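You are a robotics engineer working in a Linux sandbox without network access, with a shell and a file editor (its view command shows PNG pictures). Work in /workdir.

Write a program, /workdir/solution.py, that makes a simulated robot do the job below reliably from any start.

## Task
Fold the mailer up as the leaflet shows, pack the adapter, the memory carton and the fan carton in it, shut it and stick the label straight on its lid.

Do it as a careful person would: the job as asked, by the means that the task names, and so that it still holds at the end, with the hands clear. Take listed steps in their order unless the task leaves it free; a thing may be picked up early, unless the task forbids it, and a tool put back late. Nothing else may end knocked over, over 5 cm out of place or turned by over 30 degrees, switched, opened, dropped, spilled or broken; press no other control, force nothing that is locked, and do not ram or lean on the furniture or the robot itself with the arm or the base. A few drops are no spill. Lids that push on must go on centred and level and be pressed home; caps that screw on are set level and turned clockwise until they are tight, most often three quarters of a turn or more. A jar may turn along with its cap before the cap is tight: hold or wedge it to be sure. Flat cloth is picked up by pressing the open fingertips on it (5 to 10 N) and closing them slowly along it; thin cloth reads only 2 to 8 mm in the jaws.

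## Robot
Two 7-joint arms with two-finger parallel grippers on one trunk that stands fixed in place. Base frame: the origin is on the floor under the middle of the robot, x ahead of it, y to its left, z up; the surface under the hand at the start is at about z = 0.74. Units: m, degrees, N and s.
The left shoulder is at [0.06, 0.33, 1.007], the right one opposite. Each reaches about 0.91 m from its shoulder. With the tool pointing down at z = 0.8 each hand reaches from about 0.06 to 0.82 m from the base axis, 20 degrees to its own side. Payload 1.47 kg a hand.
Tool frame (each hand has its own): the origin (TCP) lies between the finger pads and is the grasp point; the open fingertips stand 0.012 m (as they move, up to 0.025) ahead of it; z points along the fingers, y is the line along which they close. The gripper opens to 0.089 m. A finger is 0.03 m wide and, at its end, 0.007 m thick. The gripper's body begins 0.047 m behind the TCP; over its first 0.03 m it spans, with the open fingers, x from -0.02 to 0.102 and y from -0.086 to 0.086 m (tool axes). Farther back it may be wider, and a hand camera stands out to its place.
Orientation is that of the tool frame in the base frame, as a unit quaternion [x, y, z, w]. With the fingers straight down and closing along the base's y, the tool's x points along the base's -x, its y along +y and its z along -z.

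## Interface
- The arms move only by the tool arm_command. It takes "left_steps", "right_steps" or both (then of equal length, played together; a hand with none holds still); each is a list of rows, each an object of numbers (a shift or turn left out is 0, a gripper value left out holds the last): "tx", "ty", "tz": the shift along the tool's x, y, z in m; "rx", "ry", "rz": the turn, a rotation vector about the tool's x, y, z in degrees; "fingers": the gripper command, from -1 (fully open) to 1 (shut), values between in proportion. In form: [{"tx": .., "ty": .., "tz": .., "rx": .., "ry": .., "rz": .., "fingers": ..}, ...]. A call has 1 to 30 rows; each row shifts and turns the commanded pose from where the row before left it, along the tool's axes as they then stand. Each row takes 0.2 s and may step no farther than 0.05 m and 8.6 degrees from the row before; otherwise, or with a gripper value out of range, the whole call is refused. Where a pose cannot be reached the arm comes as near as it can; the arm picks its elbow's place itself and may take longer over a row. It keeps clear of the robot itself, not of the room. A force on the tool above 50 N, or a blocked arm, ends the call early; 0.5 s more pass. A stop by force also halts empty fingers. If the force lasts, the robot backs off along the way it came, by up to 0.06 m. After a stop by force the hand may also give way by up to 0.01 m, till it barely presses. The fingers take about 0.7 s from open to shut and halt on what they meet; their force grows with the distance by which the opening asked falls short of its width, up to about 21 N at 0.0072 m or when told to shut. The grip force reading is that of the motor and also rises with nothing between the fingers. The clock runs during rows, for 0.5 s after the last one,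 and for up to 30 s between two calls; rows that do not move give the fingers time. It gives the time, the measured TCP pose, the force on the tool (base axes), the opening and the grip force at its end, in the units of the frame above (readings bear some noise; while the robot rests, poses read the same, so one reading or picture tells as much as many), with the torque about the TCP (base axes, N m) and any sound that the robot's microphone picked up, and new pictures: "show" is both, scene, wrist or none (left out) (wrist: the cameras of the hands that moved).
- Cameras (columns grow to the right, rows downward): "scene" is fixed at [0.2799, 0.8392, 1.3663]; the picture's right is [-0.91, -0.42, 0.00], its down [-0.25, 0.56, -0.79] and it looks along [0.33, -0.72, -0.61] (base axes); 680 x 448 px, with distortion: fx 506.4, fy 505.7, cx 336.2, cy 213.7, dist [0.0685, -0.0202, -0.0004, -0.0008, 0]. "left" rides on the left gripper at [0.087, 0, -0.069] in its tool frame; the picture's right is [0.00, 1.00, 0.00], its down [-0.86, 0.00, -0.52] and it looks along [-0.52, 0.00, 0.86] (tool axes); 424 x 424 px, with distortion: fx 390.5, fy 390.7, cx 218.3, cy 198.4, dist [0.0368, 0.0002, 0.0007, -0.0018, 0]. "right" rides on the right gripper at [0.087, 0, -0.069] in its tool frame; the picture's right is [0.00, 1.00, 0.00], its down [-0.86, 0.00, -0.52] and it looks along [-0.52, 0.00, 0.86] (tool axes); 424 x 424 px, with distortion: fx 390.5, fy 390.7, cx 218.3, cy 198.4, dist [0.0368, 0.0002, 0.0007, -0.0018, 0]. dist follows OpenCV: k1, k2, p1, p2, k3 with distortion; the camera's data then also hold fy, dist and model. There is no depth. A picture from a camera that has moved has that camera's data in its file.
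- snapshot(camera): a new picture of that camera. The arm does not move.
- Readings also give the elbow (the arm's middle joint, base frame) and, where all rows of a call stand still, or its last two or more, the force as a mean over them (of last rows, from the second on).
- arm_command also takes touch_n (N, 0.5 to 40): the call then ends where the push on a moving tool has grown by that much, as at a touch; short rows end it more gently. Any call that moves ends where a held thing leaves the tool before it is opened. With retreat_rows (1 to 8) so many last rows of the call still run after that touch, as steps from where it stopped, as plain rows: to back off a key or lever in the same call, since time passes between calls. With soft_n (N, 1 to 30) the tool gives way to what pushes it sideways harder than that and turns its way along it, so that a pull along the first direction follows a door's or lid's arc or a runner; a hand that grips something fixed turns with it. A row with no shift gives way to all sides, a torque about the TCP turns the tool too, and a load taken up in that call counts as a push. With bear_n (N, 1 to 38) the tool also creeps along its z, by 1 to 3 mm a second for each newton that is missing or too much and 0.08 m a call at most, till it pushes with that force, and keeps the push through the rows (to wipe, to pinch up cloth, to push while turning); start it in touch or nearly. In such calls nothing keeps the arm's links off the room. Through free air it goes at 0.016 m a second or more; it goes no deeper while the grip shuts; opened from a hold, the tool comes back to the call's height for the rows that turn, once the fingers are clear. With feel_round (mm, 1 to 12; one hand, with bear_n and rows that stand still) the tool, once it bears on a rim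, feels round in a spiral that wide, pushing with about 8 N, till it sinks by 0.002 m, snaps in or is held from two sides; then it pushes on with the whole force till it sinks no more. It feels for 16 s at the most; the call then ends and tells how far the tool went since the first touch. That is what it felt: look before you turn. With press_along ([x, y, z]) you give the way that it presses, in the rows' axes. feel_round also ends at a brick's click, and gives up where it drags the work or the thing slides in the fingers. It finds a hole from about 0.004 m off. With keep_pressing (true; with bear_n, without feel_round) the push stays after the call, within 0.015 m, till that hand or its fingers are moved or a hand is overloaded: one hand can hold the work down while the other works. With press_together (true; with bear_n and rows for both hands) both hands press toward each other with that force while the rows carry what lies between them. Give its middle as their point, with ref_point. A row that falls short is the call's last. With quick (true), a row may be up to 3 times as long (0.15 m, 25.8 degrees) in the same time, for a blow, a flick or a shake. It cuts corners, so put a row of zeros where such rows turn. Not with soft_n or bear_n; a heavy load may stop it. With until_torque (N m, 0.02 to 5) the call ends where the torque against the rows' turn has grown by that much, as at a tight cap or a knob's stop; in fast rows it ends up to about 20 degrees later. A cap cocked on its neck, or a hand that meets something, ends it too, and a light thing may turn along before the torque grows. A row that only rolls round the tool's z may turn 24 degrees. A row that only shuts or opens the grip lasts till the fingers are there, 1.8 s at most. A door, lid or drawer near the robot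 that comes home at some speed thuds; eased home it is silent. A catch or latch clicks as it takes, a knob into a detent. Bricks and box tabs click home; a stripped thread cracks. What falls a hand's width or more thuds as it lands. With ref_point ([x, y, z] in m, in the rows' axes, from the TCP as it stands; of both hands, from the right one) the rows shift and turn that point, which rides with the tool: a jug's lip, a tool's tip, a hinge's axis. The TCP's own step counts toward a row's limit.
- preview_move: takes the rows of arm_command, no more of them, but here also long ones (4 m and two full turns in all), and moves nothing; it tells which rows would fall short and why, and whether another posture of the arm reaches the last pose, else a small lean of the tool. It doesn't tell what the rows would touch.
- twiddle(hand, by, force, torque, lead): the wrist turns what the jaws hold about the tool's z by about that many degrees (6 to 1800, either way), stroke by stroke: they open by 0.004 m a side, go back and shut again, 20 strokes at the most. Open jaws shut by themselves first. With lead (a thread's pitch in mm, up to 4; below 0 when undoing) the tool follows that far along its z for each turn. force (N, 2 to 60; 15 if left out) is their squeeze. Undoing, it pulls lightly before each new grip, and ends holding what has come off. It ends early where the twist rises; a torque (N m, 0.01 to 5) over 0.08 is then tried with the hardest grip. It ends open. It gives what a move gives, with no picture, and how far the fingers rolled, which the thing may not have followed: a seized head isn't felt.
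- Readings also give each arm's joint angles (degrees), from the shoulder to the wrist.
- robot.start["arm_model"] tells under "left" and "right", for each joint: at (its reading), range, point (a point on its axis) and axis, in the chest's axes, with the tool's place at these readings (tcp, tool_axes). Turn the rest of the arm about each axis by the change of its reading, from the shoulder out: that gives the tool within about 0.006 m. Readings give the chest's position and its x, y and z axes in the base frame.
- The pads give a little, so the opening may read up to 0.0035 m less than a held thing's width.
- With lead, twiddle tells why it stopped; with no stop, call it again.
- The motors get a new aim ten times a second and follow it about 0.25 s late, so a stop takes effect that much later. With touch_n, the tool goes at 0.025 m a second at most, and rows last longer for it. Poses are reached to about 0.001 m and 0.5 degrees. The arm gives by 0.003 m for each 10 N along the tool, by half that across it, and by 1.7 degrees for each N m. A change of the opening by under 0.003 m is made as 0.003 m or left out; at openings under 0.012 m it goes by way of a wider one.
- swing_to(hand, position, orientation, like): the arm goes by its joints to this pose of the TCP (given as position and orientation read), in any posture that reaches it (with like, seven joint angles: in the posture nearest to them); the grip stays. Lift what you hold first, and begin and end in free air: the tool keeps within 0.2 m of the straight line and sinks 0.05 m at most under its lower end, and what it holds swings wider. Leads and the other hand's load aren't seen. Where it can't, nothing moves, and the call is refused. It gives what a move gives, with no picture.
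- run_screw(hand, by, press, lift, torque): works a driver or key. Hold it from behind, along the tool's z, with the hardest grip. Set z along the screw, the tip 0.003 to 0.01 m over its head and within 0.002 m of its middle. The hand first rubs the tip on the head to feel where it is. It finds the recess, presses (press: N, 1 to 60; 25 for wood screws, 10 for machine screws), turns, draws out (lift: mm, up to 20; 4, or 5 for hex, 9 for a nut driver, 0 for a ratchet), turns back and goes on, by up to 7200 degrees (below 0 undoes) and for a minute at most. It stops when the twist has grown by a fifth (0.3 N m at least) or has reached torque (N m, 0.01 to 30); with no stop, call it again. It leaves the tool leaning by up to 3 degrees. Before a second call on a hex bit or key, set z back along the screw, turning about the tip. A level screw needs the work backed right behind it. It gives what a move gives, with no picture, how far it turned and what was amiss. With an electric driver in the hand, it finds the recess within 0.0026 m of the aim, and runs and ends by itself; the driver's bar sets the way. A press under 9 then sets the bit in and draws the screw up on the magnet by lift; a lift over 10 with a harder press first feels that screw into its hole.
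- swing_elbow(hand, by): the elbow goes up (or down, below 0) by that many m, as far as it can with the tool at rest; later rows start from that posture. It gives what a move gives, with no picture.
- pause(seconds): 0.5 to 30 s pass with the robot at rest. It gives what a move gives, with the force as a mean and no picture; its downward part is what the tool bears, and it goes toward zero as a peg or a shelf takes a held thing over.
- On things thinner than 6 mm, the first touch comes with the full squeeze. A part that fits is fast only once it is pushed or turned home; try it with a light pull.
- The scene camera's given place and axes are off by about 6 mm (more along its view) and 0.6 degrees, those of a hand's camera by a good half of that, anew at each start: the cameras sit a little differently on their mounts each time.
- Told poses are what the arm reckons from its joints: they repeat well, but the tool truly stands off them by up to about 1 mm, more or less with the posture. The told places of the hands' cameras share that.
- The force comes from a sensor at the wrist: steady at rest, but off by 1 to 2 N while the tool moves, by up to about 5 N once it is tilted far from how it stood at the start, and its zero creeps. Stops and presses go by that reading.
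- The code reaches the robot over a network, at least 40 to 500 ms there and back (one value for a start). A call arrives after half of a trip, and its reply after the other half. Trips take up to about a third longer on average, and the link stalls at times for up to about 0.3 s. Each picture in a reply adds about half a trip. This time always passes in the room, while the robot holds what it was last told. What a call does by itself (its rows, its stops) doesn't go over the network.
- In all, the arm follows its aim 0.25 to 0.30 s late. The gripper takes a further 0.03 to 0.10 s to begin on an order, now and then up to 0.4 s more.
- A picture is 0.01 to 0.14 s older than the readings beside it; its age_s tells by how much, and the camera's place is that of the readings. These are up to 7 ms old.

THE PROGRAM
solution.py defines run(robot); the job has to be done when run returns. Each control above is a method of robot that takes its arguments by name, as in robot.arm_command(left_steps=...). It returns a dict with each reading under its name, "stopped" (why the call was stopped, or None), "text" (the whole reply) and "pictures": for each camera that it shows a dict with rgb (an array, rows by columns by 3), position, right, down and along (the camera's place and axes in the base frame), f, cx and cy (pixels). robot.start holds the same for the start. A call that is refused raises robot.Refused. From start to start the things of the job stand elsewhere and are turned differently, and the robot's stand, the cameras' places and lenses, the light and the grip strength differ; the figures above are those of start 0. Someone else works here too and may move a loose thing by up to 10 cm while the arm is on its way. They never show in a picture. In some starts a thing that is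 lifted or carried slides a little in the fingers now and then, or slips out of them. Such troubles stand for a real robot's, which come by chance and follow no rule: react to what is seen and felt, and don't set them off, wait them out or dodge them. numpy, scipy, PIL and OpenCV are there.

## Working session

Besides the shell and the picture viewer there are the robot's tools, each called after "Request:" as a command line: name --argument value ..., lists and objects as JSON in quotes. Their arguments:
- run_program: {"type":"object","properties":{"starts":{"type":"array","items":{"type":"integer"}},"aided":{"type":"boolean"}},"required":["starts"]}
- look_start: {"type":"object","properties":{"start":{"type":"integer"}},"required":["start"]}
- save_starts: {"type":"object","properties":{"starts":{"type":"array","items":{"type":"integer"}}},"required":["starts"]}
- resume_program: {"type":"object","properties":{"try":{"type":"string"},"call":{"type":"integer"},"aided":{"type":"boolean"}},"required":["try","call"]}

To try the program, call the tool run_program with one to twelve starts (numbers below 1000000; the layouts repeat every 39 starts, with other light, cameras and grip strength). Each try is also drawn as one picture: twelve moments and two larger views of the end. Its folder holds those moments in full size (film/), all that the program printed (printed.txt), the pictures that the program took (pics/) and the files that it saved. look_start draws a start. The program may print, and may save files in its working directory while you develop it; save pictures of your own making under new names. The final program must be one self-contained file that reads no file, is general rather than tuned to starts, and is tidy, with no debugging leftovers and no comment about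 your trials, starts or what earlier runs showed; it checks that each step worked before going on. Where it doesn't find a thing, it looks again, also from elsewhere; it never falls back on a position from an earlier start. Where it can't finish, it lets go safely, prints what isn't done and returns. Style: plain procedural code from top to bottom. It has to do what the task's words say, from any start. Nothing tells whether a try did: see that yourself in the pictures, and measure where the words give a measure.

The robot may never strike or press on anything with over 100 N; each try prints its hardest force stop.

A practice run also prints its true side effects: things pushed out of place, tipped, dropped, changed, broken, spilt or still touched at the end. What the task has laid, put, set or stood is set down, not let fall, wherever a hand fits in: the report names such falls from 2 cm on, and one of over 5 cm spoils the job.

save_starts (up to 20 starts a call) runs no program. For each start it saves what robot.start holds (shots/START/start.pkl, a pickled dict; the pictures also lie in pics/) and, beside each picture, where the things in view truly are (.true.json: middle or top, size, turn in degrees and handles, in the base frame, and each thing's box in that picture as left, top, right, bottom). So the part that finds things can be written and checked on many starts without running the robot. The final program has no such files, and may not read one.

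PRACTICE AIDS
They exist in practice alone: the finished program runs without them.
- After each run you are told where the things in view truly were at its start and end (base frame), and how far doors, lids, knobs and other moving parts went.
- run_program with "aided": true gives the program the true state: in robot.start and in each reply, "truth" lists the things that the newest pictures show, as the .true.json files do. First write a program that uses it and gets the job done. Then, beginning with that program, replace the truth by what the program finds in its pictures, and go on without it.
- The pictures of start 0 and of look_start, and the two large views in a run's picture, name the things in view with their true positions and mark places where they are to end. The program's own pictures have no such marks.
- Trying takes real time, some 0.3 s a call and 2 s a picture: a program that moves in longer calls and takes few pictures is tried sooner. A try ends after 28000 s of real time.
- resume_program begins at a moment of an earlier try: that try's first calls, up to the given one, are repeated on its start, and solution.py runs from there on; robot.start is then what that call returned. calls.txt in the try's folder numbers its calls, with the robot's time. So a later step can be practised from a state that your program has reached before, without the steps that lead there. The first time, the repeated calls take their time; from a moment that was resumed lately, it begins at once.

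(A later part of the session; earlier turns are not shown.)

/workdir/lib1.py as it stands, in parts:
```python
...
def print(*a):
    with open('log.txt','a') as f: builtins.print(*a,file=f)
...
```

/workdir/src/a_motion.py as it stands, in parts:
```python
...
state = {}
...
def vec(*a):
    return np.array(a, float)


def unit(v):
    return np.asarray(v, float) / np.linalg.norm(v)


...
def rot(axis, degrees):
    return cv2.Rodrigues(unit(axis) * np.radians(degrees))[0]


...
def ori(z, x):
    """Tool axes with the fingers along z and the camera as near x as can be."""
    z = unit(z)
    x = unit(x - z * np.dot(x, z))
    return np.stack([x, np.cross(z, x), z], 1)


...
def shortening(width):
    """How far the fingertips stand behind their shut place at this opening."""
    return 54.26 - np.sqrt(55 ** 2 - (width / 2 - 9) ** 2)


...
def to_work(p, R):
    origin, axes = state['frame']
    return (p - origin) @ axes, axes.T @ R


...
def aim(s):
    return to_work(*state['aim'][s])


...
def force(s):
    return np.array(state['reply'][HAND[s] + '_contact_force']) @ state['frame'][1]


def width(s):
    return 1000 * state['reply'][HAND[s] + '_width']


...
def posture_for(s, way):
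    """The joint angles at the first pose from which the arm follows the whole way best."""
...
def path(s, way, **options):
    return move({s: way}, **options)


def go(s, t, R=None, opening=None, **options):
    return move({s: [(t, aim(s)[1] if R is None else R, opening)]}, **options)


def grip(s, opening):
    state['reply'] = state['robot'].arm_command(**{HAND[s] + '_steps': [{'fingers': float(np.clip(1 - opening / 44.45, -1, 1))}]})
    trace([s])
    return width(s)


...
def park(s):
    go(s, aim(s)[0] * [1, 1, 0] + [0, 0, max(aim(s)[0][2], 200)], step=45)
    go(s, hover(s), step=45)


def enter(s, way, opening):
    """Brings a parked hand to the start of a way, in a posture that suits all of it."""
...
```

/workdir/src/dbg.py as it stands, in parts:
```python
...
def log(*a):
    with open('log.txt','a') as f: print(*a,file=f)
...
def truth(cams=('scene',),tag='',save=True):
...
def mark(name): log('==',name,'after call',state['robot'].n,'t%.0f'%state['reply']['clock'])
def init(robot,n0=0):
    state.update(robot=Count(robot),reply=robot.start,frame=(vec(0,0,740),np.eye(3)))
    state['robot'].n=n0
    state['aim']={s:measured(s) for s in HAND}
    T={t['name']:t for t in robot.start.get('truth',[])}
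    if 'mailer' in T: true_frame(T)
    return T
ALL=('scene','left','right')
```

```bash
cd /workdir; cat src/dbg.py; cat src/c_fold.py; ls src; cat r1.py; cat lg
```

```text
np.set_printoptions(precision=1, suppress=True, linewidth=200)
DBG={'n':0,'v':0,'ang':{}}
def log(*a):
    with open('log.txt','a') as f: print(*a,file=f)
def trace(ways):
    r=state['reply']
    for s in ways:
        e=tip(s)-aim(s)[0];f=force(s)
        if DBG['v'] or abs(f).max()>6 or abs(e).max()>4 or r.get('heard'):
            log(HAND[s][0],tip(s).round(),*(('e',e) if abs(e).max()>1.5 else ()),'F',f,'w%.1f'%width(s),r.get('heard') or '')
    if r['stopped'] and 'changed by as much' not in r['stopped']: log('   STOP',r['stopped'][:200])
    if 'short' in r['text']: log('   SHORT',[l for l in r['text'].split('\n') if 'short' in l],[np.degrees(joints(s)) for s in ways])
def truth(cams=('scene',),tag='',save=True):
    T={};ims=[]
    for cam in cams:
        r=state['robot'].snapshot(camera=cam)
        for t in r.get('truth',[]): T[t['name']]=t
        ims.append(cv2.resize(r['pictures'][cam]['rgb'][...,::-1],(644 if cam=='scene' else 424,424)))
    if save:
        DBG['n']+=1;cv2.imwrite(f"s{DBG['n']:02d}_{tag}.png",np.hstack(ims))
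    o=[]
    for n,t in T.items():
        if 'now' in t:
            DBG['ang'][n[7:]]=t['now']
            if abs(t['now'])>=1.5 or n[7:] in('lid','back wall','front wall'):o.append(''.join(w[0] for w in n.split()[1:]).upper()+'=%.0f'%t['now'])
    m=T.get('mailer')
    log('  #',DBG['n'],tag,' '.join(sorted(o)),*((to_work(1000*np.array(m['centre']),np.eye(3))[0].round(),m['yaw'],m['tilt']) if m else ()),'t%.0f'%state['reply']['clock'])
    return T
def true_frame(T):
    m=T['mailer'];state['frame']=(vec(1000*m['centre'][0],1000*m['centre'][1],740),rot(Z,m['yaw']))
class Count:
    def __init__(me,r): me.r=r;me.n=0;me.start=r.start;me.Refused=r.Refused if hasattr(r,'Refused') else Exception
    def __getattr__(me,k):
        def f(**kw):
            out=getattr(me.r,k)(**kw);me.n+=1;return out
        return f
def mark(name): log('==',name,'after call',state['robot'].n,'t%.0f'%state['reply']['clock'])
def init(robot,n0=0):
    state.update(robot=Count(robot),reply=robot.start,frame=(vec(0,0,740),np.eye(3)))
    state['robot'].n=n0
    state['aim']={s:measured(s) for s in HAND}
    T={t['name']:t for t in robot.start.get('truth',[])}
    if 'mailer' in T: true_frame(T)
    return T
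ALL=('scene','left','right')


FRONT, BACK = vec(0, -59, 1.5), vec(0, 59, 1.5)


def fore(angle):
    """Direction of a panel that is hinged at its back and raised by this angle."""
    return vec(0, -cos(angle), sin(angle))


def aft(angle):
    """Direction of a panel that is hinged at its front and raised by this angle."""
    return vec(0, cos(angle), sin(angle))


def crease_walls(s):
    """Lifts the base by the overhanging front wall to crease the back wall, then folds the front wall."""
    side = vec(45 * s, 0, 0)

    def tool(angle):
        return ori(-fore(angle) - 0.3 * s * X, -s * X)

    def under(angle):
        edge = side + BACK + 180.5 * fore(angle)
        return edge - fore(55) * (12 + angle / 3 + shortening(50)) + 25 * fore(145), tool(55)

    def pinched(base, wall):
        return side + BACK + 118 * fore(base) + 30 * fore(wall), tool(wall)

    start = under(-0.5)[0]
    lead_in = [(start + [0, -20, 120], tool(55)), (start + [0, -20, 0], tool(55)), (start, tool(55))]
    lift = [under(a) for a in span(0, 46, 3)]
    over = [pinched(a, a) for a in span(55, 95, 5)]
    down = [pinched(a, max(a, 70)) for a in span(95, 0, 5)]
    fold = [pinched(0, a) for a in np.r_[span(70, 130, 5), span(130, 69, 7)]]
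    pin(-s, vec(-20 * s, 90, 8), ori(vec(0.5 * s, -0.27, -1), Y), 0, 25)
    enter(s, lead_in + lift + over + down + fold, 50)
    path(s, lead_in[1:] + lift, step=20)
    go(s, *pinched(55, 55))
    grip(s, 0)
    path(s, over)
    truth(tag='over')
    withdraw(-s)
    park(-s)
    path(s, down + fold)
    grip(s, 40)
    withdraw(s)
    park(s)


def overbend_back(s, top):
    """Sweeps the lid forward from behind, then presses the back wall well over, so that it stays upright."""
    def at(angle, r):
        R = ori(rot(X, -np.interp(angle, [105, 150], [0, 22])) @ -Z, Y)
        corner = BACK + 236 * aft(angle) - 28 * Z if angle < 90 else BACK + r * aft(angle) + 1.5 * aft(angle - 90)
        return vec(30 * s, 0, 0) + corner + 16 * R[:, 0], R

    def behind(y, z):
        return vec(30 * s, y, z), ori(-Z, Y)

    sweep = [behind(280, 260)] + [at(a, 208) for a in span(28, 138, 3)]
    back = [at(a, 208) for a in span(138, 62, 5)] + [behind(220, 170), behind(220, 54)]
    press = [at(a, 54) for a in span(100, 160, 5)]
    pin(-s, vec(-185 * s, 0, 3), ori(vec(s * sin(22), 0, -cos(22)), -s * X), 80, 25)
    enter(s, sweep + back + press, 0)
    path(s, sweep)
    pause(1)
    path(s, back)
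    truth(ALL,'rest',False)
    path(s, press, step=15)
    for deep in (top - 10, top - 4, top):
        path(s, [at(135, 54), at(150, 54), at(deep, 54)], step=6)
        pause(2)
        truth(ALL,'top',False)
    path(s, press[::-2] + [behind(150, 54), behind(150, 280)])
    park(s)
    withdraw(-s)
    park(-s)


def leaning(s, out, near, camera):
    """Tool axes with the wrist tipped out to its own side and toward the robot by these angles."""
    return ori(rot(X, near) @ vec(-s * sin(out), 0, -cos(out)), camera)


def standoff(n, R):
    """How far from the middle of a panel with normal n the shut fingertips stand when they touch it."""
    a, b, c = n @ R
    return 1.5 + 16 * abs(a) + max(6.5 * abs(b), 12.5 * abs(b) + 10 * c)


def hold_front(s, rest):
    """Pinches the front wall and stands it upright."""
    def at(angle, r=33):
        return vec(43 * s, 0, 0) + FRONT + r * fore(angle), ori(-fore(angle) - 0.55 * s * X, s * X)

    t, R = at(rest)
    way = [(t - 70 * R[:, 2], R), (t, R)]
    enter(s, way + [at(90)], 36)
    path(s, way)
    grip(s, 0)
    path(s, [at(a) for a in span(rest, 90, 4)])


def let_go(s):
    grip(s, 30)
    withdraw(s)
    park(s)


def fold_ear(s, end, top=160):
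    """Turns an ear in and presses it nearly flat to its wall; end is 1 at the back and -1 at the front."""
    def at(angle):
        out = np.interp(angle, [60, 160], [35, 15]) if end > 0 else 20
        near = np.interp(angle, [5, 45, 70], [0, 20, 30]) if end > 0 else 0
        R = leaning(s, out, near, s * X)
        along, n = vec(s * cos(angle), -end * sin(angle), 0), vec(s * sin(angle), end * cos(angle), 0)
        return vec(90 * s, 60 * end, 21) + np.interp(angle, [0, 60], [46, 36]) * along + standoff(n, R) * n, R

    t, R = at(0)
    t = t + (55 if end > 0 else 14) * end * Y
    lead_in = [(t - 200 * R[:, 2], R), (t, R)]
    sweep = [at(a) for a in np.r_[0, span(0, top, 6)]]
    if end > 0:
        enter(s, lead_in + sweep, 0)
    path(s, lead_in)
    path(s, sweep)
    pause(3)
    path(s, [at(a) for a in span(top, 70, 10)])
    go(s, aim(s)[0] + [20 * s, -20 * (end > 0), 110])


def nudge_back(s):
    """Pushes the back wall upright again by its lid."""
    R = leaning(s, 20, 0, s * X)
    path(s, [(vec(s * x, y, z), R) for x, y, z in ((180, 0, 130), (180, 135, 130), (120, 135, 125), (120, 90, 125))])
    go(s, vec(120 * s, 76, 125), step=3)
    go(s, vec(120 * s, 100, 125), step=8)
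    go(s, vec(180 * s, 100, 200))


def carry(s, origin, yaw):
    """Slides the mailer, which this hand holds, to a new place."""
    t, R = aim(s)
    go(s, t + 2 * Z)
    state['frame'] = (origin, rot(Z, yaw))
    path(s, [(t + 2 * Z, R), (t, R)], step=12, turn=3)


def roll_side(s, pivot):
    """Raises a side wall, rolls the inner wall over the ears and squeezes it home. The other hand holds the mailer."""
    def flat(x, z):
        return vec(s * x, 0, z)

    def turned(angle):
        return flat(cos(angle), sin(angle))

    hinge, row_y, tipped = flat(93.2, 1.5), -20 * Y, 12.5

    def raising(angle):
        R, n = leaning(s, np.interp(angle, [50, 90], [48, 35]), 22, Y), turned(max(angle, 40) - 90)
        return row_y + hinge + 137 * turned(angle) - 24 * turned(max(angle, 40)) + standoff(n, R) * n, R

    def rolling(angle):
        R, n = leaning(s, np.interp(angle, [0, 60], [35, 0]), 22, Y), turned(angle)
        point = row_y + flat(93.2, 64.6) + 6.8 * turned(90 + angle / 2) + np.interp(angle, [85, 155], [41, 55]) * turned(90 + angle)
        if angle <= 50:
            return point + standoff(n, R) * n, R, 0
        leading = point + (1.5 + 16 * abs(n @ R[:, 0]) + 3.25 * abs(n[0])) * n
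        opening = (91.5 + np.interp(angle, [90, 130], [14, 0]) - s * leading[0]) * min(1, (angle - 50) / 30)
        leading[2] = max(leading[2], 19)
        return leading + flat(opening / 2 + 3.25, 0) + shortening(opening) * R[:, 2], R, opening

    far = flat(-pivot, 0)
    held = aim(-s)
    tip_up = rot(Y, -s * tipped)
    start, R = raising(25)
    lead_in = [(start + flat(35, 130), R), (start + flat(35, 6), R), (start + flat(15, 0), R), (start, R)]
    up = [raising(a) for a in span(25, 90, 4)]
    over = [rolling(a) for a in span(0, 180, 5)]
    enter(s, lead_in + up + over, 0)
    go(-s, far + tip_up @ (held[0] - far), tip_up @ held[1], turn=3)
    path(s, lead_in[1:], step=20)
    go(-s, *held, turn=3)
    path(s, up)
    path(s, over, step=5)
    for _ in range(5):
        if grip(s, 0) < 11:
            break
        grip(s, 22)
    else:
        raise Trouble('the tabs do not go into their slots')
    grip(s, 30)
    go(s, row_y + flat(88, 88))
    grip(s, 0)
    go(s, row_y + flat(88, 62), touch_n=10)
    log(state['reply'].get('heard'), tip(s))
    park(s)
a_motion.py
c_fold.py
dbg.py
def run(robot):
    init(robot,137);state['frame']=(vec(490,80,740),rot(Z,-90))
    try:
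        park(-1);let_go(1);T=truth(ALL,'one');true_frame(T)
        hold_front(-1,90);truth(ALL,'held',False)
        fold_ear(1,1);truth(ALL,tag='ear',save=False)
        fold_ear(1,-1);truth(ALL,tag='ear',save=False);park(1);mark('ears')
        roll_side(1,95);mark('side');truth(ALL,'two',False)
        let_go(-1);truth(ALL,'box');mark('box')
    except Trouble as e: log('TROUBLE',e)
#!/bin/bash
d=$(ls -d /workdir/runs/* | tail -${2:-1} | head -1); cat $d/log.txt | tr -s ' ' | sed 's/\. / /g;s/\.\]/]/g;s/\[ /[/g' | cut -c1-260 | tail -${1:-60}
```

View /workdir/start0/pics/000_scene.png

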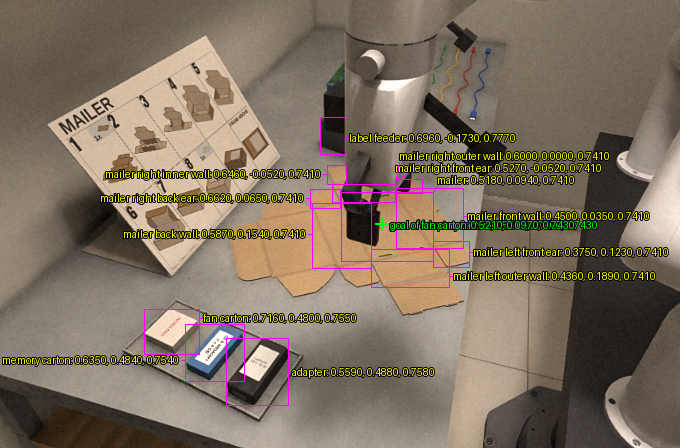

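```bash
cd /workdir; ls runs | tail -5; ls runs/040_start6; cat shots/6/pics/*scene*.true.json 2>/dev/null | head -c 5000; ls shots/6 shots/6/pics; cat tools/sheet.py tools/pv.py tools/lay.py
```

```text
036_start6
037_start6
038_start6
039_start6
040_start6
calls.txt
film
film.png
log.txt
pics
printed.txt
s01_one.png
s02_box.png
solution.py
{"time_s": 0.0, "things": [{"name": "mailer", "centre": [0.421, 0.153, 0.741], "size": [0.186, 0.118, 0.003], "yaw": -80.0, "tilt": 0, "foot_top_z": [0.74, 0.743], "box": [168, 261, 289, 355]}, {"name": "adapter", "centre": [0.408, 0.443, 0.758], "size": [0.088, 0.044, 0.024], "yaw": 98.0, "tilt": 0, "foot_top_z": [0.746, 0.77], "box": [155, 194, 194, 229]}, {"name": "mailer inside", "top": [0.425, 0.154, 0.743], "size": [0.142, 0.091], "yaw": -80.0}, {"name": "memory carton", "centre": [0.483, 0.454, 0.754], "size": [0.078, 0.04, 0.017], "yaw": 98.0, "tilt": 0, "foot_top_z": [0.746, 0.763], "box": [193, 186, 229, 215]}, {"name": "fan carton", "centre": [0.564, 0.465, 0.755], "size": [0.054, 0.054, 0.018], "yaw": 98.0, "tilt": 0, "foot_top_z": [0.746, 0.764], "box": [229, 179, 265, 201]}, {"name": "label", "centre": [0.695, -0.173, 0.815], "size": [0.102, 0.092, 0.0], "yaw": -103.0, "tilt": 0, "foot_top_z": [0.814, 0.816], "box": [452, 314, 553, 383]}, {"name": "mailer right outer wall", "centre": [0.442, 0.03, 0.741], "moves": "turns", "axis": [-0.99, -0.17, 0.0], "pivot": [0.436, 0.061, 0.741], "now": -0.0, "shut_open": [90.0, 0.0], "box": [221, 320, 314, 382]}, {"name": "mailer right wall top", "centre": [0.448, -0.005, 0.741], "moves": "turns", "axis": [-0.99, -0.17, 0.0], "pivot": [0.447, -0.001, 0.741], "now": 0.0, "shut_open": [90.0, 0.0], "box": [244, 344, 313, 383]}, {"name": "mailer right inner wall", "centre": [0.453, -0.038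, 0.741], "handles": [[0.457, -0.061, 0.741]], "moves": "turns", "axis": [-0.99, -0.17, 0.0], "pivot": [0.448, -0.008, 0.741], "now": 0.0, "shut_open": [90.0, 0.0], "box": [246, 347, 336, 411]}, {"name": "mailer right back ear", "centre": [0.528, 0.054, 0.741], "handles": [[0.528, 0.032, 0.741]], "moves": "turns", "axis": [-0.99, -0.17, 0.0], "pivot": [0.526, 0.08, 0.741], "now": 0.0, "shut_open": [90.0, 0.0], "box": [290, 303, 333, 338]}, {"name": "mailer right front ear", "centre": [0.352, 0.023, 0.741], "handles": [[0.36, 0.004, 0.741]], "moves": "turns", "axis": [-0.99, -0.17, 0.0], "pivot": [0.346, 0.049, 0.741], "now": -0.0, "shut_open": [90.0, 0.0], "box": [180, 353, 235, 392]}, {"name": "mailer back wall", "centre": [0.51, 0.168, 0.741], "moves": "turns", "axis": [0.17, -0.99, 0.0], "pivot": [0.479, 0.163, 0.741], "now": -0.0, "shut_open": [90.0, 0.0], "box": [234, 250, 322, 320]}, {"name": "mailer right lid wing", "centre": [0.616, 0.08, 0.741], "handles": [[0.632, 0.059, 0.741]], "moves": "turns", "axis": [-0.99, -0.17, 0.0], "pivot": [0.61, 0.102, 0.741], "now": 0.0, "shut_open": [90.0, 0.0], "box": [320, 276, 383, 307]}, {"name": "mailer front wall", "centre": [0.332, 0.138, 0.741], "moves": "turns", "axis": [-0.17, 0.99, 0.0], "pivot": [0.362, 0.143, 0.741], "now": -0.0, "shut_open": [90.0, 0.0], "box": [132, 288, 220, 373]}, {"name": "mailer lid", "centre": [0.597, 0.183, 0.741], "moves": "turns", "axis": [0.17, -0.99, 0.0], "pivot": [0.541, 0.174, 0.741], "now": -0.0, "shut_open": [90.0, 0.0], "box": [267, 230, 375, 301]}, {"name": "grey work tray", "centre": [0.489, 0.454, 0.744], "size": [0.112, 0.24, 0.009], "yaw": 98.0, "tilt": 0, "foot_top_z": [0.74, 0.749], "box": [145, 178, 270, 238]}]}shots/6:
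pics
start.pkl

shots/6/pics:
000_left.json
000_left.png
000_left.true.json
000_right.json
000_right.png
000_right.true.json
000_scene.json
000_scene.png
000_scene.true.json
import sys,glob,cv2,numpy as np,os
d=sys.argv[1] if len(sys.argv)>1 and sys.argv[1]!='-' else sorted(glob.glob('runs/*'))[-1]
fs=sorted(glob.glob(d+'/s[0-9]*.png'))
if len(sys.argv)>2: fs=fs[eval('slice('+sys.argv[2]+')')]
cols=int(sys.argv[3]) if len(sys.argv)>3 else 3
ims=[]
for f in fs:
    im=cv2.imread(f);im=cv2.resize(im,None,fx=380/im.shape[0],fy=380/im.shape[0],interpolation=cv2.INTER_AREA)
    im=(255*(im/255.)**.8).astype(np.uint8)
    cv2.putText(im,os.path.basename(f)[:-4],(5,20),0,.6,(0,255,255),2);ims.append(im)
W=max(i.shape[1] for i in ims);ims=[np.pad(i,((0,0),(0,W-i.shape[1]),(0,0))) for i in ims]
while len(ims)%cols: ims.append(ims[0]*0)
cv2.imwrite('v/a.png',np.vstack([np.hstack(ims[i:i+cols]) for i in range(0,len(ims),cols)]))
import sys,glob,cv2,numpy as np,os
# pv.py run cols name name ...
d=sorted(glob.glob('runs/*'))[-1] if sys.argv[1]=='-' else glob.glob('runs/'+sys.argv[1]+'*')[0]
cols=int(sys.argv[2]);ims=[]
for n in sys.argv[3:]:
    for f in sorted(glob.glob(d+'/pics/'+n+'*.png')):
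        im=cv2.imread(f)
        if im.shape[1]>500: im=im[:,int(os.environ.get('X0',60)):][:,:448]
        im=cv2.resize(im,(400,400),interpolation=cv2.INTER_AREA);im=(255*(im/255.)**.75).astype(np.uint8)
        cv2.putText(im,os.path.basename(f)[:-4],(5,20),0,.6,(0,255,255),2);ims.append(im)
while len(ims)%cols: ims.append(ims[0]*0)
cv2.imwrite('v/a.png',np.vstack([np.hstack(ims[i:i+cols]) for i in range(0,len(ims),cols)]))
import json,numpy as np,cv2
def R(a): a=np.radians(a);return np.array([[np.cos(a),-np.sin(a)],[np.sin(a),np.cos(a)]])
def things(s):
    T={}
    for c in ('scene','left','right'):
        for t in json.load(open(f'shots/{s}/pics/000_{c}.true.json'))['things']: T[t['name']]=t
    return T
if __name__=='__main__':
    tiles=[]
    for s in range(39):
        T=things(s);im=np.full((200,290,3),255,np.uint8)
        def px(P): P=np.array(P);return np.stack([145-P[:,1]*200,200-P[:,0]*200],1).astype(np.int32)
        def box(t,col,sz=None,off=(0,0)):
            w,h=sz or t['size'][:2];P=(np.array([[-w,-h],[w,-h],[w,h],[-w,h]])/2+off)@R(t['yaw']).T+t['centre'][:2];cv2.fillPoly(im,[px(P)],col)
        m=T.get('mailer')
        if m:
            for sz,off in (((.456,.12),(0,0)),((.292,.24),(0,0)),((.164,.41),(0,.09)),((.272,.08),(0,.185))): box(m,(110,160,210),sz,off)
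        for n,c in (('grey work tray',(170,170,170)),('label feeder',(60,60,60)),('label',(200,220,220)),('adapter',(0,0,0)),('memory carton',(255,0,0)),('fan carton',(0,0,255))):
            if n in T: box(T[n],c)
        for y in (.33,-.33): cv2.circle(im,tuple(px([[.06,y]])[0].tolist()),4,(0,0,0),-1)
        cv2.line(im,(0,100),(290,100),(200,255,200));cv2.line(im,(145,0),(145,200),(200,255,200))
        cv2.putText(im,str(s),(3,15),0,.5,(0,0,255));cv2.rectangle(im,(0,0),(289,199),(0,0,0));tiles.append(im)
    tiles+=[tiles[0]*0]*3
    cv2.imwrite('v/b.png',np.vstack([np.hstack(tiles[i:i+6]) for i in range(0,42,6)]))
```

```bash
cd /workdir; ls v tools; python3 - <<'E'
import cv2,numpy as np
im=cv2.imread('shots/0/pics/000_scene.png')
src=np.float32([[47,124],[208,36],[281,160],[126,264]])
H=cv2.getPerspectiveTransform(src,np.float32([[0,0],[900,0],[900,640],[0,640]]))
a=cv2.warpPerspective(im,H,(900,640),flags=cv2.INTER_CUBIC)
b=cv2.imread('runs/040_start6/s02_box.png');b=cv2.resize(b,None,fx=900/b.shape[1],fy=900/b.shape[1])
cv2.imwrite('v/a.png',np.vstack([a[300:],b]))
E
```

```text
tools:
arms.py
geo.py
grip.py
ik.pkl
lay.py
mont.py
pv.py
rect.py
s2.py
sheet.py
summ.py
topv.py
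zero.py

v:
a.png
b.png
m0.png
m12.png
m18.png
m24.png
m30.png
m36.png
m6.png
```

View /workdir/v/a.png

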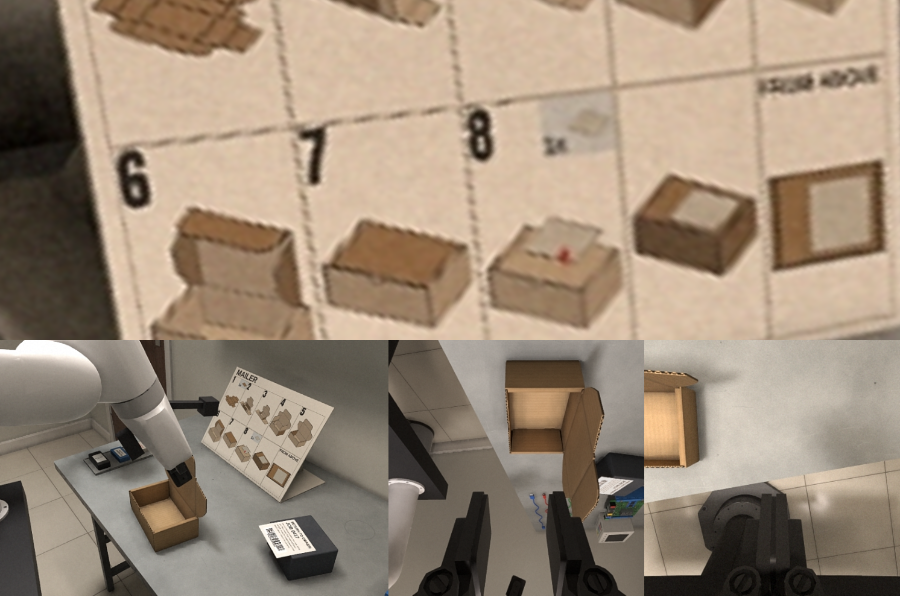

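```bash
cd /workdir; cat runs/040_start6/printed.txt | head -50; grep -l -i "goal" -r shots/*/pics/*.json start0 2>/dev/null | head -3; python3 - <<'E'
import cv2,numpy as np,json,glob
names=set()
for f in glob.glob('shots/*/pics/*.true.json'):
    for t in json.load(open(f))['things']: names.add(t['name'])
print(names)
im=cv2.imread('runs/040_start6/film.png');print(im.shape)
cv2.imwrite('v/a.png',im[im.shape[0]*55//100:])
E
```

```text
{'mailer right inner wall', 'grey work tray', 'mailer left outer wall', 'mailer left inner wall', 'mailer back wall', 'mailer right outer wall', 'fan carton', 'mailer left front ear', 'label', 'mailer left lid wing', 'label feeder', 'mailer left wall top', 'adapter', 'mailer right wall top', 'mailer lid', 'mailer left back ear', 'mailer right front ear', 'memory carton', 'mailer', 'mailer right back ear', 'mailer right lid wing', 'mailer inside', 'mailer front wall'}
(1000, 1280, 3)
```

View /workdir/v/a.png

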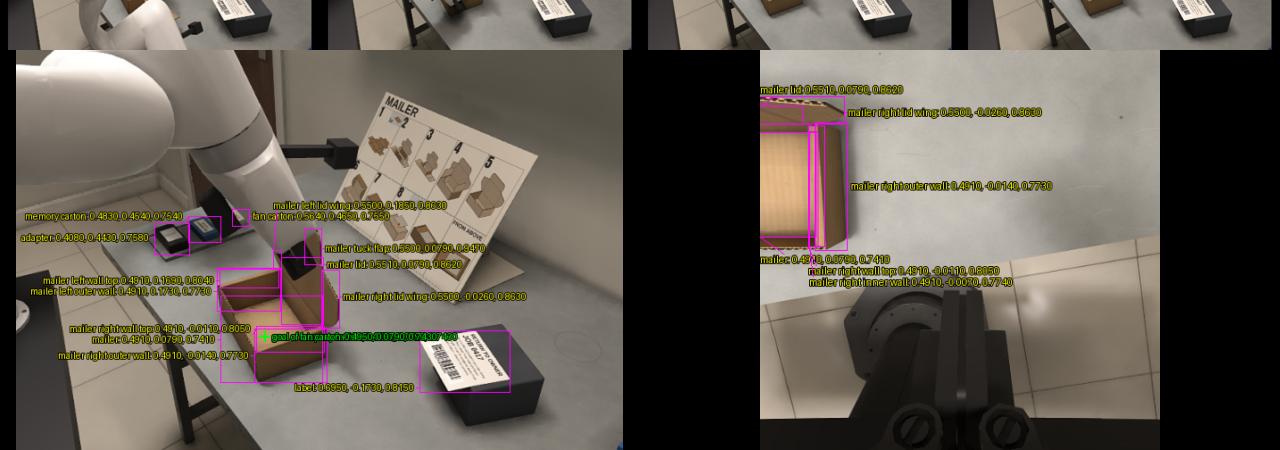

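```bash
cd /workdir; cat > src/d_pack.py <<'E'


ITEMS = {'adapter': (88, 44, 24), 'memory carton': (78, 40, 17), 'fan carton': (54, 54, 18)}
FLOOR, BITE = 3, 9


def pack(name, centre, along, set_at, push_to, drop=0):
    """Carries an item into the box and slides it to the left. centre is the middle of its top, along its long axis."""
    s = -1
    _, wide, high = ITEMS[name]
    down = shortening(wide) - BITE
    level = ori(-Z, -Y)
    inside = vec(set_at, 2, FLOOR + high + drop) - (BITE + shortening(wide)) * Z
    plans = []
    for sign in (1, -1):
        R = ori(-Z, sign * along)
        t = centre - (BITE + shortening(wide)) * Z
        way = [(t + 90 * Z, R), (t, R), (t * [1, 1, 0] + 100 * Z, R), (inside * [1, 1, 0] + 100 * Z, level), (inside, level)]
        plans.append((posture_for(s, way)[0], way))
    log([p[0] for p in plans])
    way = min(plans, key=lambda p: p[0])[1]
    enter(s, way, wide + 18)
    path(s, way[1:2], step=20)
    grip(s, wide - 4)
    log('grip', width(s), state['reply']['left_grasp_force'])
    path(s, way[2:4], step=30)
    log('grip', width(s), state['reply']['left_grasp_force'], force(s))
    truth(('left',), tag='over')
    path(s, way[4:], step=15)
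    grip(s, wide + 6)
    truth(('left',), tag='in')
    go(s, inside * [1, 1, 0] + 45 * Z, step=15)
    if push_to is not None:
        beside = set_at + wide / 2 + 22
        grip(s, 0)
        path(s, [(vec(beside, 2, 45), level), (vec(beside, 2, 9), level)], step=15)
        go(s, vec(push_to + wide / 2 + 12.5, 2, 9), step=5)
        go(s, vec(push_to + wide / 2 + 20, 2, 12), step=5)
    go(s, aim(s)[0] * [1, 1, 0] + 130 * Z)
E
cat >> src/dbg.py <<'E'
def true_item(T,name):
    m=T[name];p=1000*np.array(m['centre']);p[2]=1000*m['foot_top_z'][1]
    t,R=to_work(p,rot(Z,m['yaw']));return t,R[:,0]
def show_items(T):
    for n in ('adapter','memory carton','fan carton','label'):
        if n in T:
            t,a=true_item(T,n);log('   ',n,t,'yaw %.0f'%np.degrees(np.arctan2(a[1],a[0])),'tilt',T[n]['tilt'])
E
cat > r1.py <<'E'
def run(robot):
    init(robot,199);state['frame']=(vec(491,79,740),rot(Z,-90))
    T={n:dict(centre=[x/1e3,y/1e3,0],foot_top_z=[0,z/1e3],yaw=98) for n,x,y,z in (('adapter',408,443,770),('memory carton',483,454,763),('fan carton',564,465,764))}
    try:
        go(1,vec(330,-40,300))
        for n,a,b,d in (('adapter',-25,-50,0),('memory carton',14,-7,0),('fan carton',42,None,10)):
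            pack(n,*true_item(T,n),a,b,d)
            show_items(truth(('left',),'done'));mark(n)
        park(-1);truth(ALL,'packed');mark('packed')
    except Trouble as e: log('TROUBLE',e)
E
./mk r1.py
```

```text
(no output)
```

Request:
resume_program --try "040_start6" --call 199 --aided true

```text
start 6: the program ran to its end; ended at 381 s after 50 calls; force stops 0; side effects: post box on the floor; picture: runs/041_start6/film.png
truly, at the start (base frame, m): mailer middle [0.421, 0.153, 0.741], turned -80.0 degrees; adapter middle [0.408, 0.443, 0.758], turned 98.0 degrees; mailer inside top [0.425, 0.154, 0.743], turned -80.0 degrees; memory carton middle [0.483, 0.454, 0.754], turned 98.0 degrees; fan carton middle [0.564, 0.465, 0.755], turned 98.0 degrees; label middle [0.695, -0.173, 0.815], turned -103.0 degrees; mailer right outer wall middle [0.442, 0.03, 0.741], turned to -0.0 degrees (shut 90.0, open 0.0); mailer right wall top middle [0.448, -0.005, 0.741], turned to 0.0 degrees (shut 90.0, open 0.0); mailer right inner wall middle [0.453, -0.038, 0.741], turned to 0.0 degrees (shut 90.0, open 0.0); mailer right back ear middle [0.528, 0.054, 0.741], turned to 0.0 degrees (shut 90.0, open 0.0); mailer right front ear middle [0.352, 0.023, 0.741], turned to -0.0 degrees (shut 90.0, open 0.0); mailer back wall middle [0.51, 0.168, 0.741], turned to -0.0 degrees (shut 90.0, open 0.0); mailer right lid wing middle [0.616, 0.08, 0.741], turned to 0.0 degrees (shut 90.0, open 0.0); mailer front wall middle [0.332, 0.138, 0.741], turned to -0.0 degrees (shut 90.0, open 0.0); mailer lid middle [0.597, 0.183, 0.741], turned to -0.0 degrees (shut 90.0, open 0.0); grey work tray middle [0.489, 0.454, 0.744], turned 98.0 degrees
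truly, at the end (base frame, m): mailer middle [0.256, -0.242, 0.001], turned -46.0 degrees; adapter middle [0.223, -0.192, 0.015], turned 46.0 degrees; mailer inside top [0.258, -0.239, 0.003], turned -46.0 degrees; memory carton middle [0.263, -0.232, 0.011], turned 21.0 degrees; fan carton middle [0.492, 0.037, 0.749], turned 1.0 degrees; label middle [0.695, -0.173, 0.815], turned -103.0 degrees; grey work tray middle [0.489, 0.454, 0.744], turned 98.0 degrees; blue plug middle [0.503, -0.432, 0.744], turned 10.0 degrees; red plug middle [0.549, -0.423, 0.745], turned 10.0 degrees; yellow plug middle [0.595, -0.413, 0.746], turned 10.0 degrees; green plug middle [0.641, -0.404, 0.744], turned 10.0 degrees; label feeder middle [0.731, -0.182, 0.777], turned -103.0 degrees
truly, parts that move: mailer right outer wall turns from 90 (shut) to 0 (open) degrees: -0 at the start, -0 to 90.4 on the way, 89.6 at the end; mailer right wall top turns from 90 (shut) to 0 (open) degrees: 0 at the start, 0 to 99.5 on the way, 85.5 at the end; mailer right inner wall turns from 90 (shut) to 0 (open) degrees: 0 at the start, 0 to 109.9 on the way, 93.8 at the end; mailer right back ear turns from 90 (shut) to 0 (open) degrees: 0 at the start, -34 to 158.9 on the way, 89.5 at the end; mailer right front ear turns from 90 (shut) to 0 (open) degrees: -0 at the start, -1.5 to 155.3 on the way, 89.5 at the end; mailer back wall turns from 90 (shut) to 0 (open) degrees: -0 at the start, -0 to 91.2 on the way, 91.2 at the end; mailer right lid wing turns from 90 (shut) to 0 (open) degrees: 0 at the start, 0 to 0.7 on the way, 0.6 at the end; mailer front wall turns from 90 (shut) to 0 (open) degrees: -0 at the start, -0 to 90 on the way, 90 at the end
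```

```bash
cd /workdir; ./lg; python3 tools/sheet.py - 0,9,1 3
```

```text
[inf, np.float64(0.7994848239167356)]
enter -1 cost 0.9 [1.9 -17 1 118.4 0.3 78.6 -79.2]
grip 43.9 16.8
grip 43.9 16.7 [0.1 -0.2 -0.7]
 # 1 over BW=90 FW=90 L=0 LFE=90 LIW=88 LOW=90 LWT=91 RWT=85 [0 0 1] -90.0 0 t324
 # 2 in BW=90 FW=90 L=0 LIW=88 RBE=90 RFE=90 RIW=94 ROW=90 RWT=85 [0 0 1] -90.0 0 t327
 # 3 done BW=90 FW=90 L=0 LFE=90 LIW=88 LOW=90 LWT=91 RWT=85 [0 0 1] -90.0 0 t336
 adapter [-51 2 27] yaw 90 tilt 0
 fan carton [-386 73 24] yaw -172 tilt 0
 label [252 204 76] yaw -13 tilt 0
== adapter after call 216 t336
[np.float64(5.2153635860805325), np.float64(0.9016044802450124)]
enter -1 cost 0.9 [3.3 -17 -0.2 118.4 -0.1 78.6 -78.9]
grip 39.6 9.3
grip 39.6 9.9 [-0.7 -0.3 0.4]
 # 4 over BW=90 FW=90 L=0 LWT=91 RBE=90 RIW=94 ROW=90 RWT=85 [0 0 1] -90.0 0 t347
 # 5 in BW=90 FW=90 L=0 RBE=90 RFE=90 RIW=94 ROW=90 RWT=85 [0 0 1] -90.0 0 t350
 # 6 done BW=90 FW=90 L=0 RBE=90 RFE=90 RIW=94 ROW=90 RWT=85 [0 0 1] -90.0 0 t359
 adapter [-51 3 27] yaw 90 tilt 0
 memory carton [-8 2 20] yaw 90 tilt 0
 fan carton [-386 73 24] yaw -172 tilt 0
 label [252 204 76] yaw -13 tilt 0
== memory carton after call 232 t359
[np.float64(6.430084686399253), np.float64(0.9534223531479221)]
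enter -1 cost 1.0 [3.3 -17 -0.2 118.4 -0.1 78.6 -78.9]
grip 53.5 8.4
grip 53.5 8.2 [-0.2 0.3 0.4]
 # 7 over BW=91 FW=90 L=3 LLW=4 LOW=90 LWT=91 RBE=90 RIW=94 ROW=90 RWT=86 [200 -86 1] -101.0 0 t372
l [42 2 20] F [0.1 -0.2 0.2] w53.5 thud, thud, thud, thud
 # 8 in [321 -235 -739] -46.0 0 t375
 # 9 done [321 -235 -739] -46.0 0 t378
 fan carton [42 1 18] yaw 91 tilt 0
 label [252 204 76] yaw -13 tilt 0
== fan carton after call 244 t378
 # 10 packed [321 -235 -739] -46.0 0 t381
== packed after call 249 t381
```

```bash
cd /workdir; python3 - <<'E'
s=open('src/d_pack.py').read()
s=s.replace("(t * [1, 1, 0] + 100 * Z, R), (inside * [1, 1, 0] + 100 * Z, level), (inside, level)]","(t * [1, 1, 0] + 100 * Z, R), (vec(-240, -25, 100), level), (vec(set_at, -15, 100), level),\n               (inside * [1, 1, 0] + 85 * Z, level), (inside, level)]")
s=s.replace("path(s, way[2:4], step=30)","path(s, way[2:5], step=30)").replace("path(s, way[4:], step=15)","path(s, way[5:], step=15)")
s=s.replace("vec(set_at, 2, FLOOR","vec(set_at, 0, FLOOR").replace(", 2, 45)",", 0, 45)").replace(", 2, 9)",", 0, 9)").replace(", 2, 12)",", 0, 12)")
s=s.replace("    go(s, aim(s)[0] * [1, 1, 0] + 130 * Z)","    go(s, aim(s)[0] * [1, 1, 0] + 80 * Z)\n    path(s, [(vec(0, -25, 130), level), (vec(-230, -40, 250), level)], step=45)")
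open('src/d_pack.py','w').write(s)
s=open('r1.py').read()
s=s.replace("init(robot,199)","init(robot,232)").replace("('adapter',-25,-50,0),('memory carton',14,-7,0),","").replace("(('fan carton',42,None,10))","(('fan carton',42,None,10),)").replace("        go(1,vec(330,-40,300))\n","")
open('r1.py','w').write(s)
E
./mk r1.py
```

```text
(no output)
```

Request:
resume_program --try "041_start6" --call 232 --aided true

```text
start 6: the program ran to its end; ended at 359 s after 0 calls; force stops 0; side effects: none; picture: runs/042_start6/film.png
truly, at the start (base frame, m): mailer middle [0.421, 0.153, 0.741], turned -80.0 degrees; adapter middle [0.408, 0.443, 0.758], turned 98.0 degrees; mailer inside top [0.425, 0.154, 0.743], turned -80.0 degrees; memory carton middle [0.483, 0.454, 0.754], turned 98.0 degrees; fan carton middle [0.564, 0.465, 0.755], turned 98.0 degrees; label middle [0.695, -0.173, 0.815], turned -103.0 degrees; mailer right outer wall middle [0.442, 0.03, 0.741], turned to -0.0 degrees (shut 90.0, open 0.0); mailer right wall top middle [0.448, -0.005, 0.741], turned to 0.0 degrees (shut 90.0, open 0.0); mailer right inner wall middle [0.453, -0.038, 0.741], turned to 0.0 degrees (shut 90.0, open 0.0); mailer right back ear middle [0.528, 0.054, 0.741], turned to 0.0 degrees (shut 90.0, open 0.0); mailer right front ear middle [0.352, 0.023, 0.741], turned to -0.0 degrees (shut 90.0, open 0.0); mailer back wall middle [0.51, 0.168, 0.741], turned to -0.0 degrees (shut 90.0, open 0.0); mailer right lid wing middle [0.616, 0.08, 0.741], turned to 0.0 degrees (shut 90.0, open 0.0); mailer front wall middle [0.332, 0.138, 0.741], turned to -0.0 degrees (shut 90.0, open 0.0); mailer lid middle [0.597, 0.183, 0.741], turned to -0.0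 degrees (shut 90.0, open 0.0); grey work tray middle [0.489, 0.454, 0.744], turned 98.0 degrees
truly, at the end (base frame, m): mailer middle [0.491, 0.079, 0.741], turned -90.0 degrees; adapter middle [0.494, 0.13, 0.755], turned 0.0 degrees; mailer inside top [0.495, 0.079, 0.743], turned -90.0 degrees; memory carton middle [0.493, 0.087, 0.751], turned 0.0 degrees; fan carton middle [0.564, 0.465, 0.755], turned 98.0 degrees; label middle [0.695, -0.173, 0.815], turned -103.0 degrees; mailer lid middle [0.55, 0.079, 0.862], turned to 0.0 degrees (shut 90.0, open 0.0); mailer right lid wing middle [0.55, -0.026, 0.863], turned to 0.6 degrees (shut 90.0, open 0.0); mailer right wall top middle [0.491, -0.011, 0.805], turned to 85.3 degrees (shut 90.0, open 0.0); mailer right inner wall middle [0.491, -0.007, 0.774], turned to 94.0 degrees (shut 90.0, open 0.0); mailer right outer wall middle [0.491, -0.014, 0.773], turned to 89.6 degrees (shut 90.0, open 0.0); mailer back wall middle [0.55, 0.079, 0.773], turned to 89.7 degrees (shut 90.0, open 0.0); mailer right front ear middle [0.458, -0.011, 0.772], turned to 89.5 degrees (shut 90.0, open 0.0); mailer front wall middle [0.432, 0.079, 0.773], turned to 90.0 degrees (shut 90.0, open 0.0); mailer left wall top middle [0.491, 0.169, 0.804], turned to 91.4 degrees (shut 90.0, open 0.0); mailer left lid wing middle [0.55, 0.184, 0.863], turned to 0.3 degrees (shut 90.0, open 0.0)
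truly, parts that move: mailer right outer wall turns from 90 (shut) to 0 (open) degrees: -0 at the start, -0 to 89.6 on the way, 89.6 at the end; mailer right wall top turns from 90 (shut) to 0 (open) degrees: 0 at the start, 0 to 85.3 on the way, 85.3 at the end; mailer right inner wall turns from 90 (shut) to 0 (open) degrees: 0 at the start, 0 to 94.4 on the way, 94 at the end; mailer right back ear turns from 90 (shut) to 0 (open) degrees: 0 at the start, 0 to 89.5 on the way, 89.5 at the end; mailer right front ear turns from 90 (shut) to 0 (open) degrees: -0 at the start, -0 to 89.5 on the way, 89.5 at the end; mailer back wall turns from 90 (shut) to 0 (open) degrees: -0 at the start, -0 to 89.7 on the way, 89.7 at the end; mailer right lid wing turns from 90 (shut) to 0 (open) degrees: 0 at the start, 0 to 0.6 on the way, 0.6 at the end; mailer front wall turns from 90 (shut) to 0 (open) degrees: -0 at the start, -0 to 90 on the way, 90 at the end
```

```bash
cd /workdir; ./lg; python3 tools/sheet.py - 0,9,1 3; python3 - <<'E'
import cv2,glob,numpy as np
d=sorted(glob.glob('runs/*'))[-1]
f=sorted(glob.glob(d+'/s0*.png'))
a=np.hstack([cv2.imread(x) for x in f[:3]]);b=cv2.imread(f[3]);b=cv2.resize(b,(a.shape[1],int(b.shape[0]*a.shape[1]/b.shape[1])))
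cv2.imwrite('v/a.png',np.vstack([a,b]))
E
```

```text
[np.float64(6.356679659212062), np.float64(5.70447838618716)]
TROUBLE out of reachTraceback (most recent call last):
  File "/workdir/tools/sheet.py", line 11, in <module>
    W=max(i.shape[1] for i in ims);ims=[np.pad(i,((0,0),(0,W-i.shape[1]),(0,0))) for i in ims]
ValueError: max() iterable argument is empty
Traceback (most recent call last):
  File "<stdin>", line 4, in <module>
ValueError: need at least one array to concatenate
```

View /workdir/v/a.png

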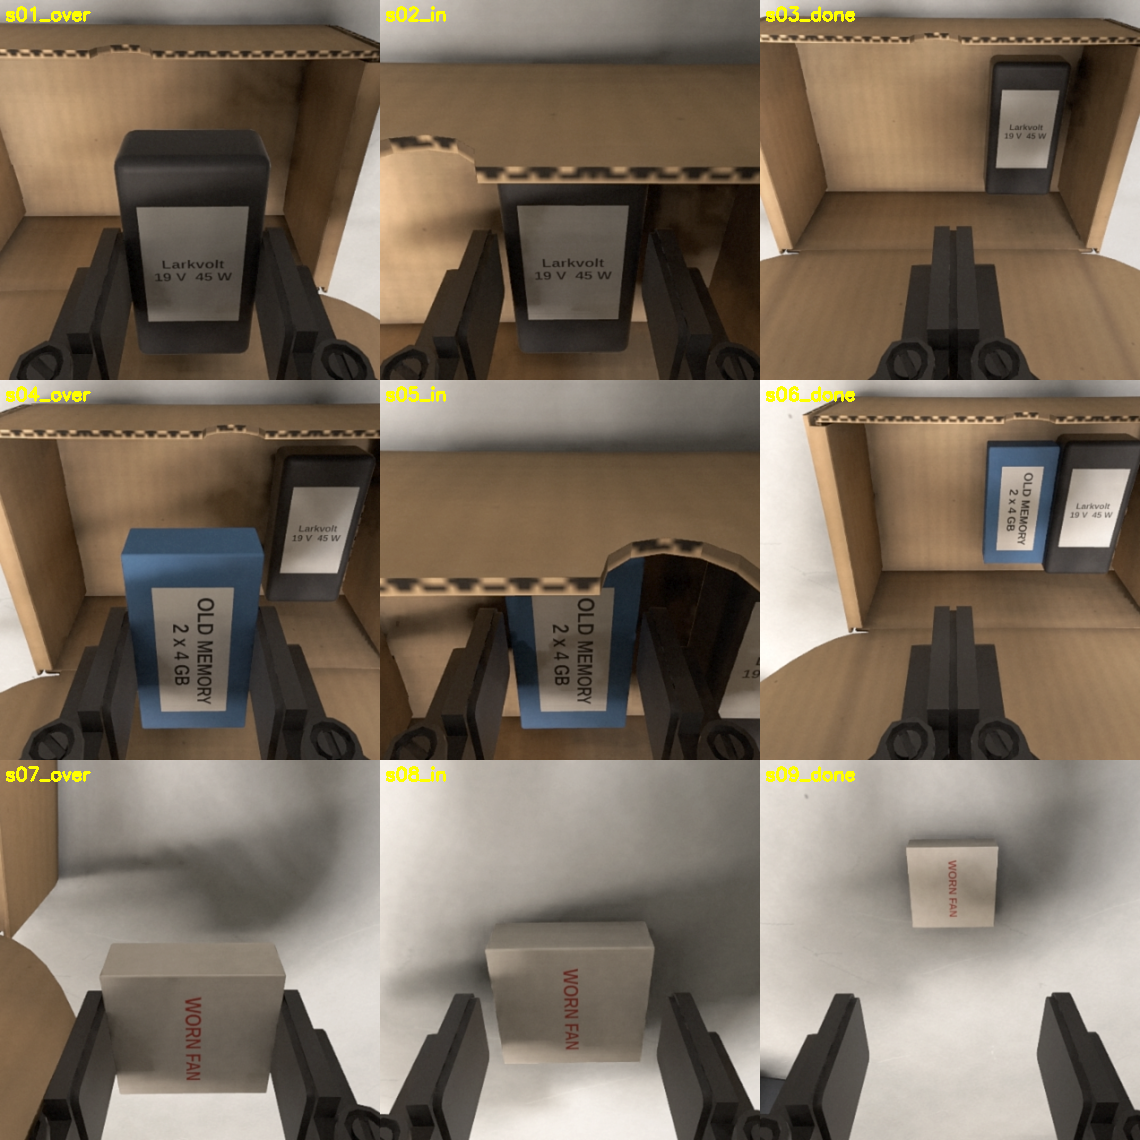

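```bash
cd /workdir; cat > src/d_pack.py <<'E'


ITEMS = {'adapter': (88, 44, 24), 'memory carton': (78, 40, 17), 'fan carton': (54, 54, 18)}
FLOOR, BITE = 3, 9


def radial(s, t):
    """Level direction from the shoulder to t."""
    return unit((t - to_work(vec(60, -330 * s, 1007), np.eye(3))[0]) * [1, 1, 0])


def spin(s, t, camera):
    """How far a camera direction is turned from the arm's own; the wrist cannot pass 180 degrees."""
    r = radial(s, t)
    return np.degrees(np.arctan2(np.cross(r, camera)[2], r @ camera))


def upright(s, t, turn):
    return t, ori(-Z, rot(Z, turn) @ radial(s, t))


def pack(name, centre, along, set_at, push_to, drop=0):
    """Carries an item into the box and slides it to the left. centre is the middle of its top, along its long axis."""
    s = -1
    _, wide, high = ITEMS[name]
    level = ori(-Z, -Y)
    inside = vec(set_at, 0, FLOOR + high + drop) - (BITE + shortening(wide)) * Z
    last = spin(s, inside, -Y)
    t = centre - (BITE + shortening(wide)) * Z
    first = min((spin(s, t, sign * along) for sign in (1, -1)), key=lambda a: abs(a - last) + 360 * (abs(a) > 160))
    aside, front = vec(min(t[0], -250), t[1], 100), vec(-250, -30, 100)
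    way = [upright(s, t + 90 * Z, first), upright(s, t, first), upright(s, t * [1, 1, 0] + 100 * Z, first),
           upright(s, aside, (2 * first + last) / 3), upright(s, (aside + front) / 2, (first + 2 * last) / 3), upright(s, front, last),
           (vec(set_at, -15, 100), level), (inside * [1, 1, 0] + 85 * Z, level), (inside, level)]
    enter(s, way, wide + 18)
    path(s, way[1:2], step=20)
    grip(s, wide - 4)
    log('grip', width(s), state['reply']['left_grasp_force'])
    path(s, way[2:7], step=30)
    log('grip', width(s), state['reply']['left_grasp_force'], force(s))
    path(s, way[7:], step=15)
    grip(s, wide + 6)
    go(s, inside * [1, 1, 0] + 45 * Z, step=15)
    if push_to is not None:
        beside = set_at + wide / 2 + 22
        grip(s, 0)
        path(s, [(vec(beside, 0, 45), level), (vec(beside, 0, 9), level)], step=15)
        go(s, vec(push_to + wide / 2 + 12.5, 0, 9), step=5)
        go(s, vec(push_to + wide / 2 + 20, 0, 12), step=5)
    path(s, [(aim(s)[0] * [1, 1, 0] + 80 * Z, level), (vec(0, -25, 130), level)])
    truth(('left',), tag='in')
    path(s, [upright(s, vec(-230, -40, 250), last)], step=45)
E
./mk r1.py
```

```text
(no output)
```

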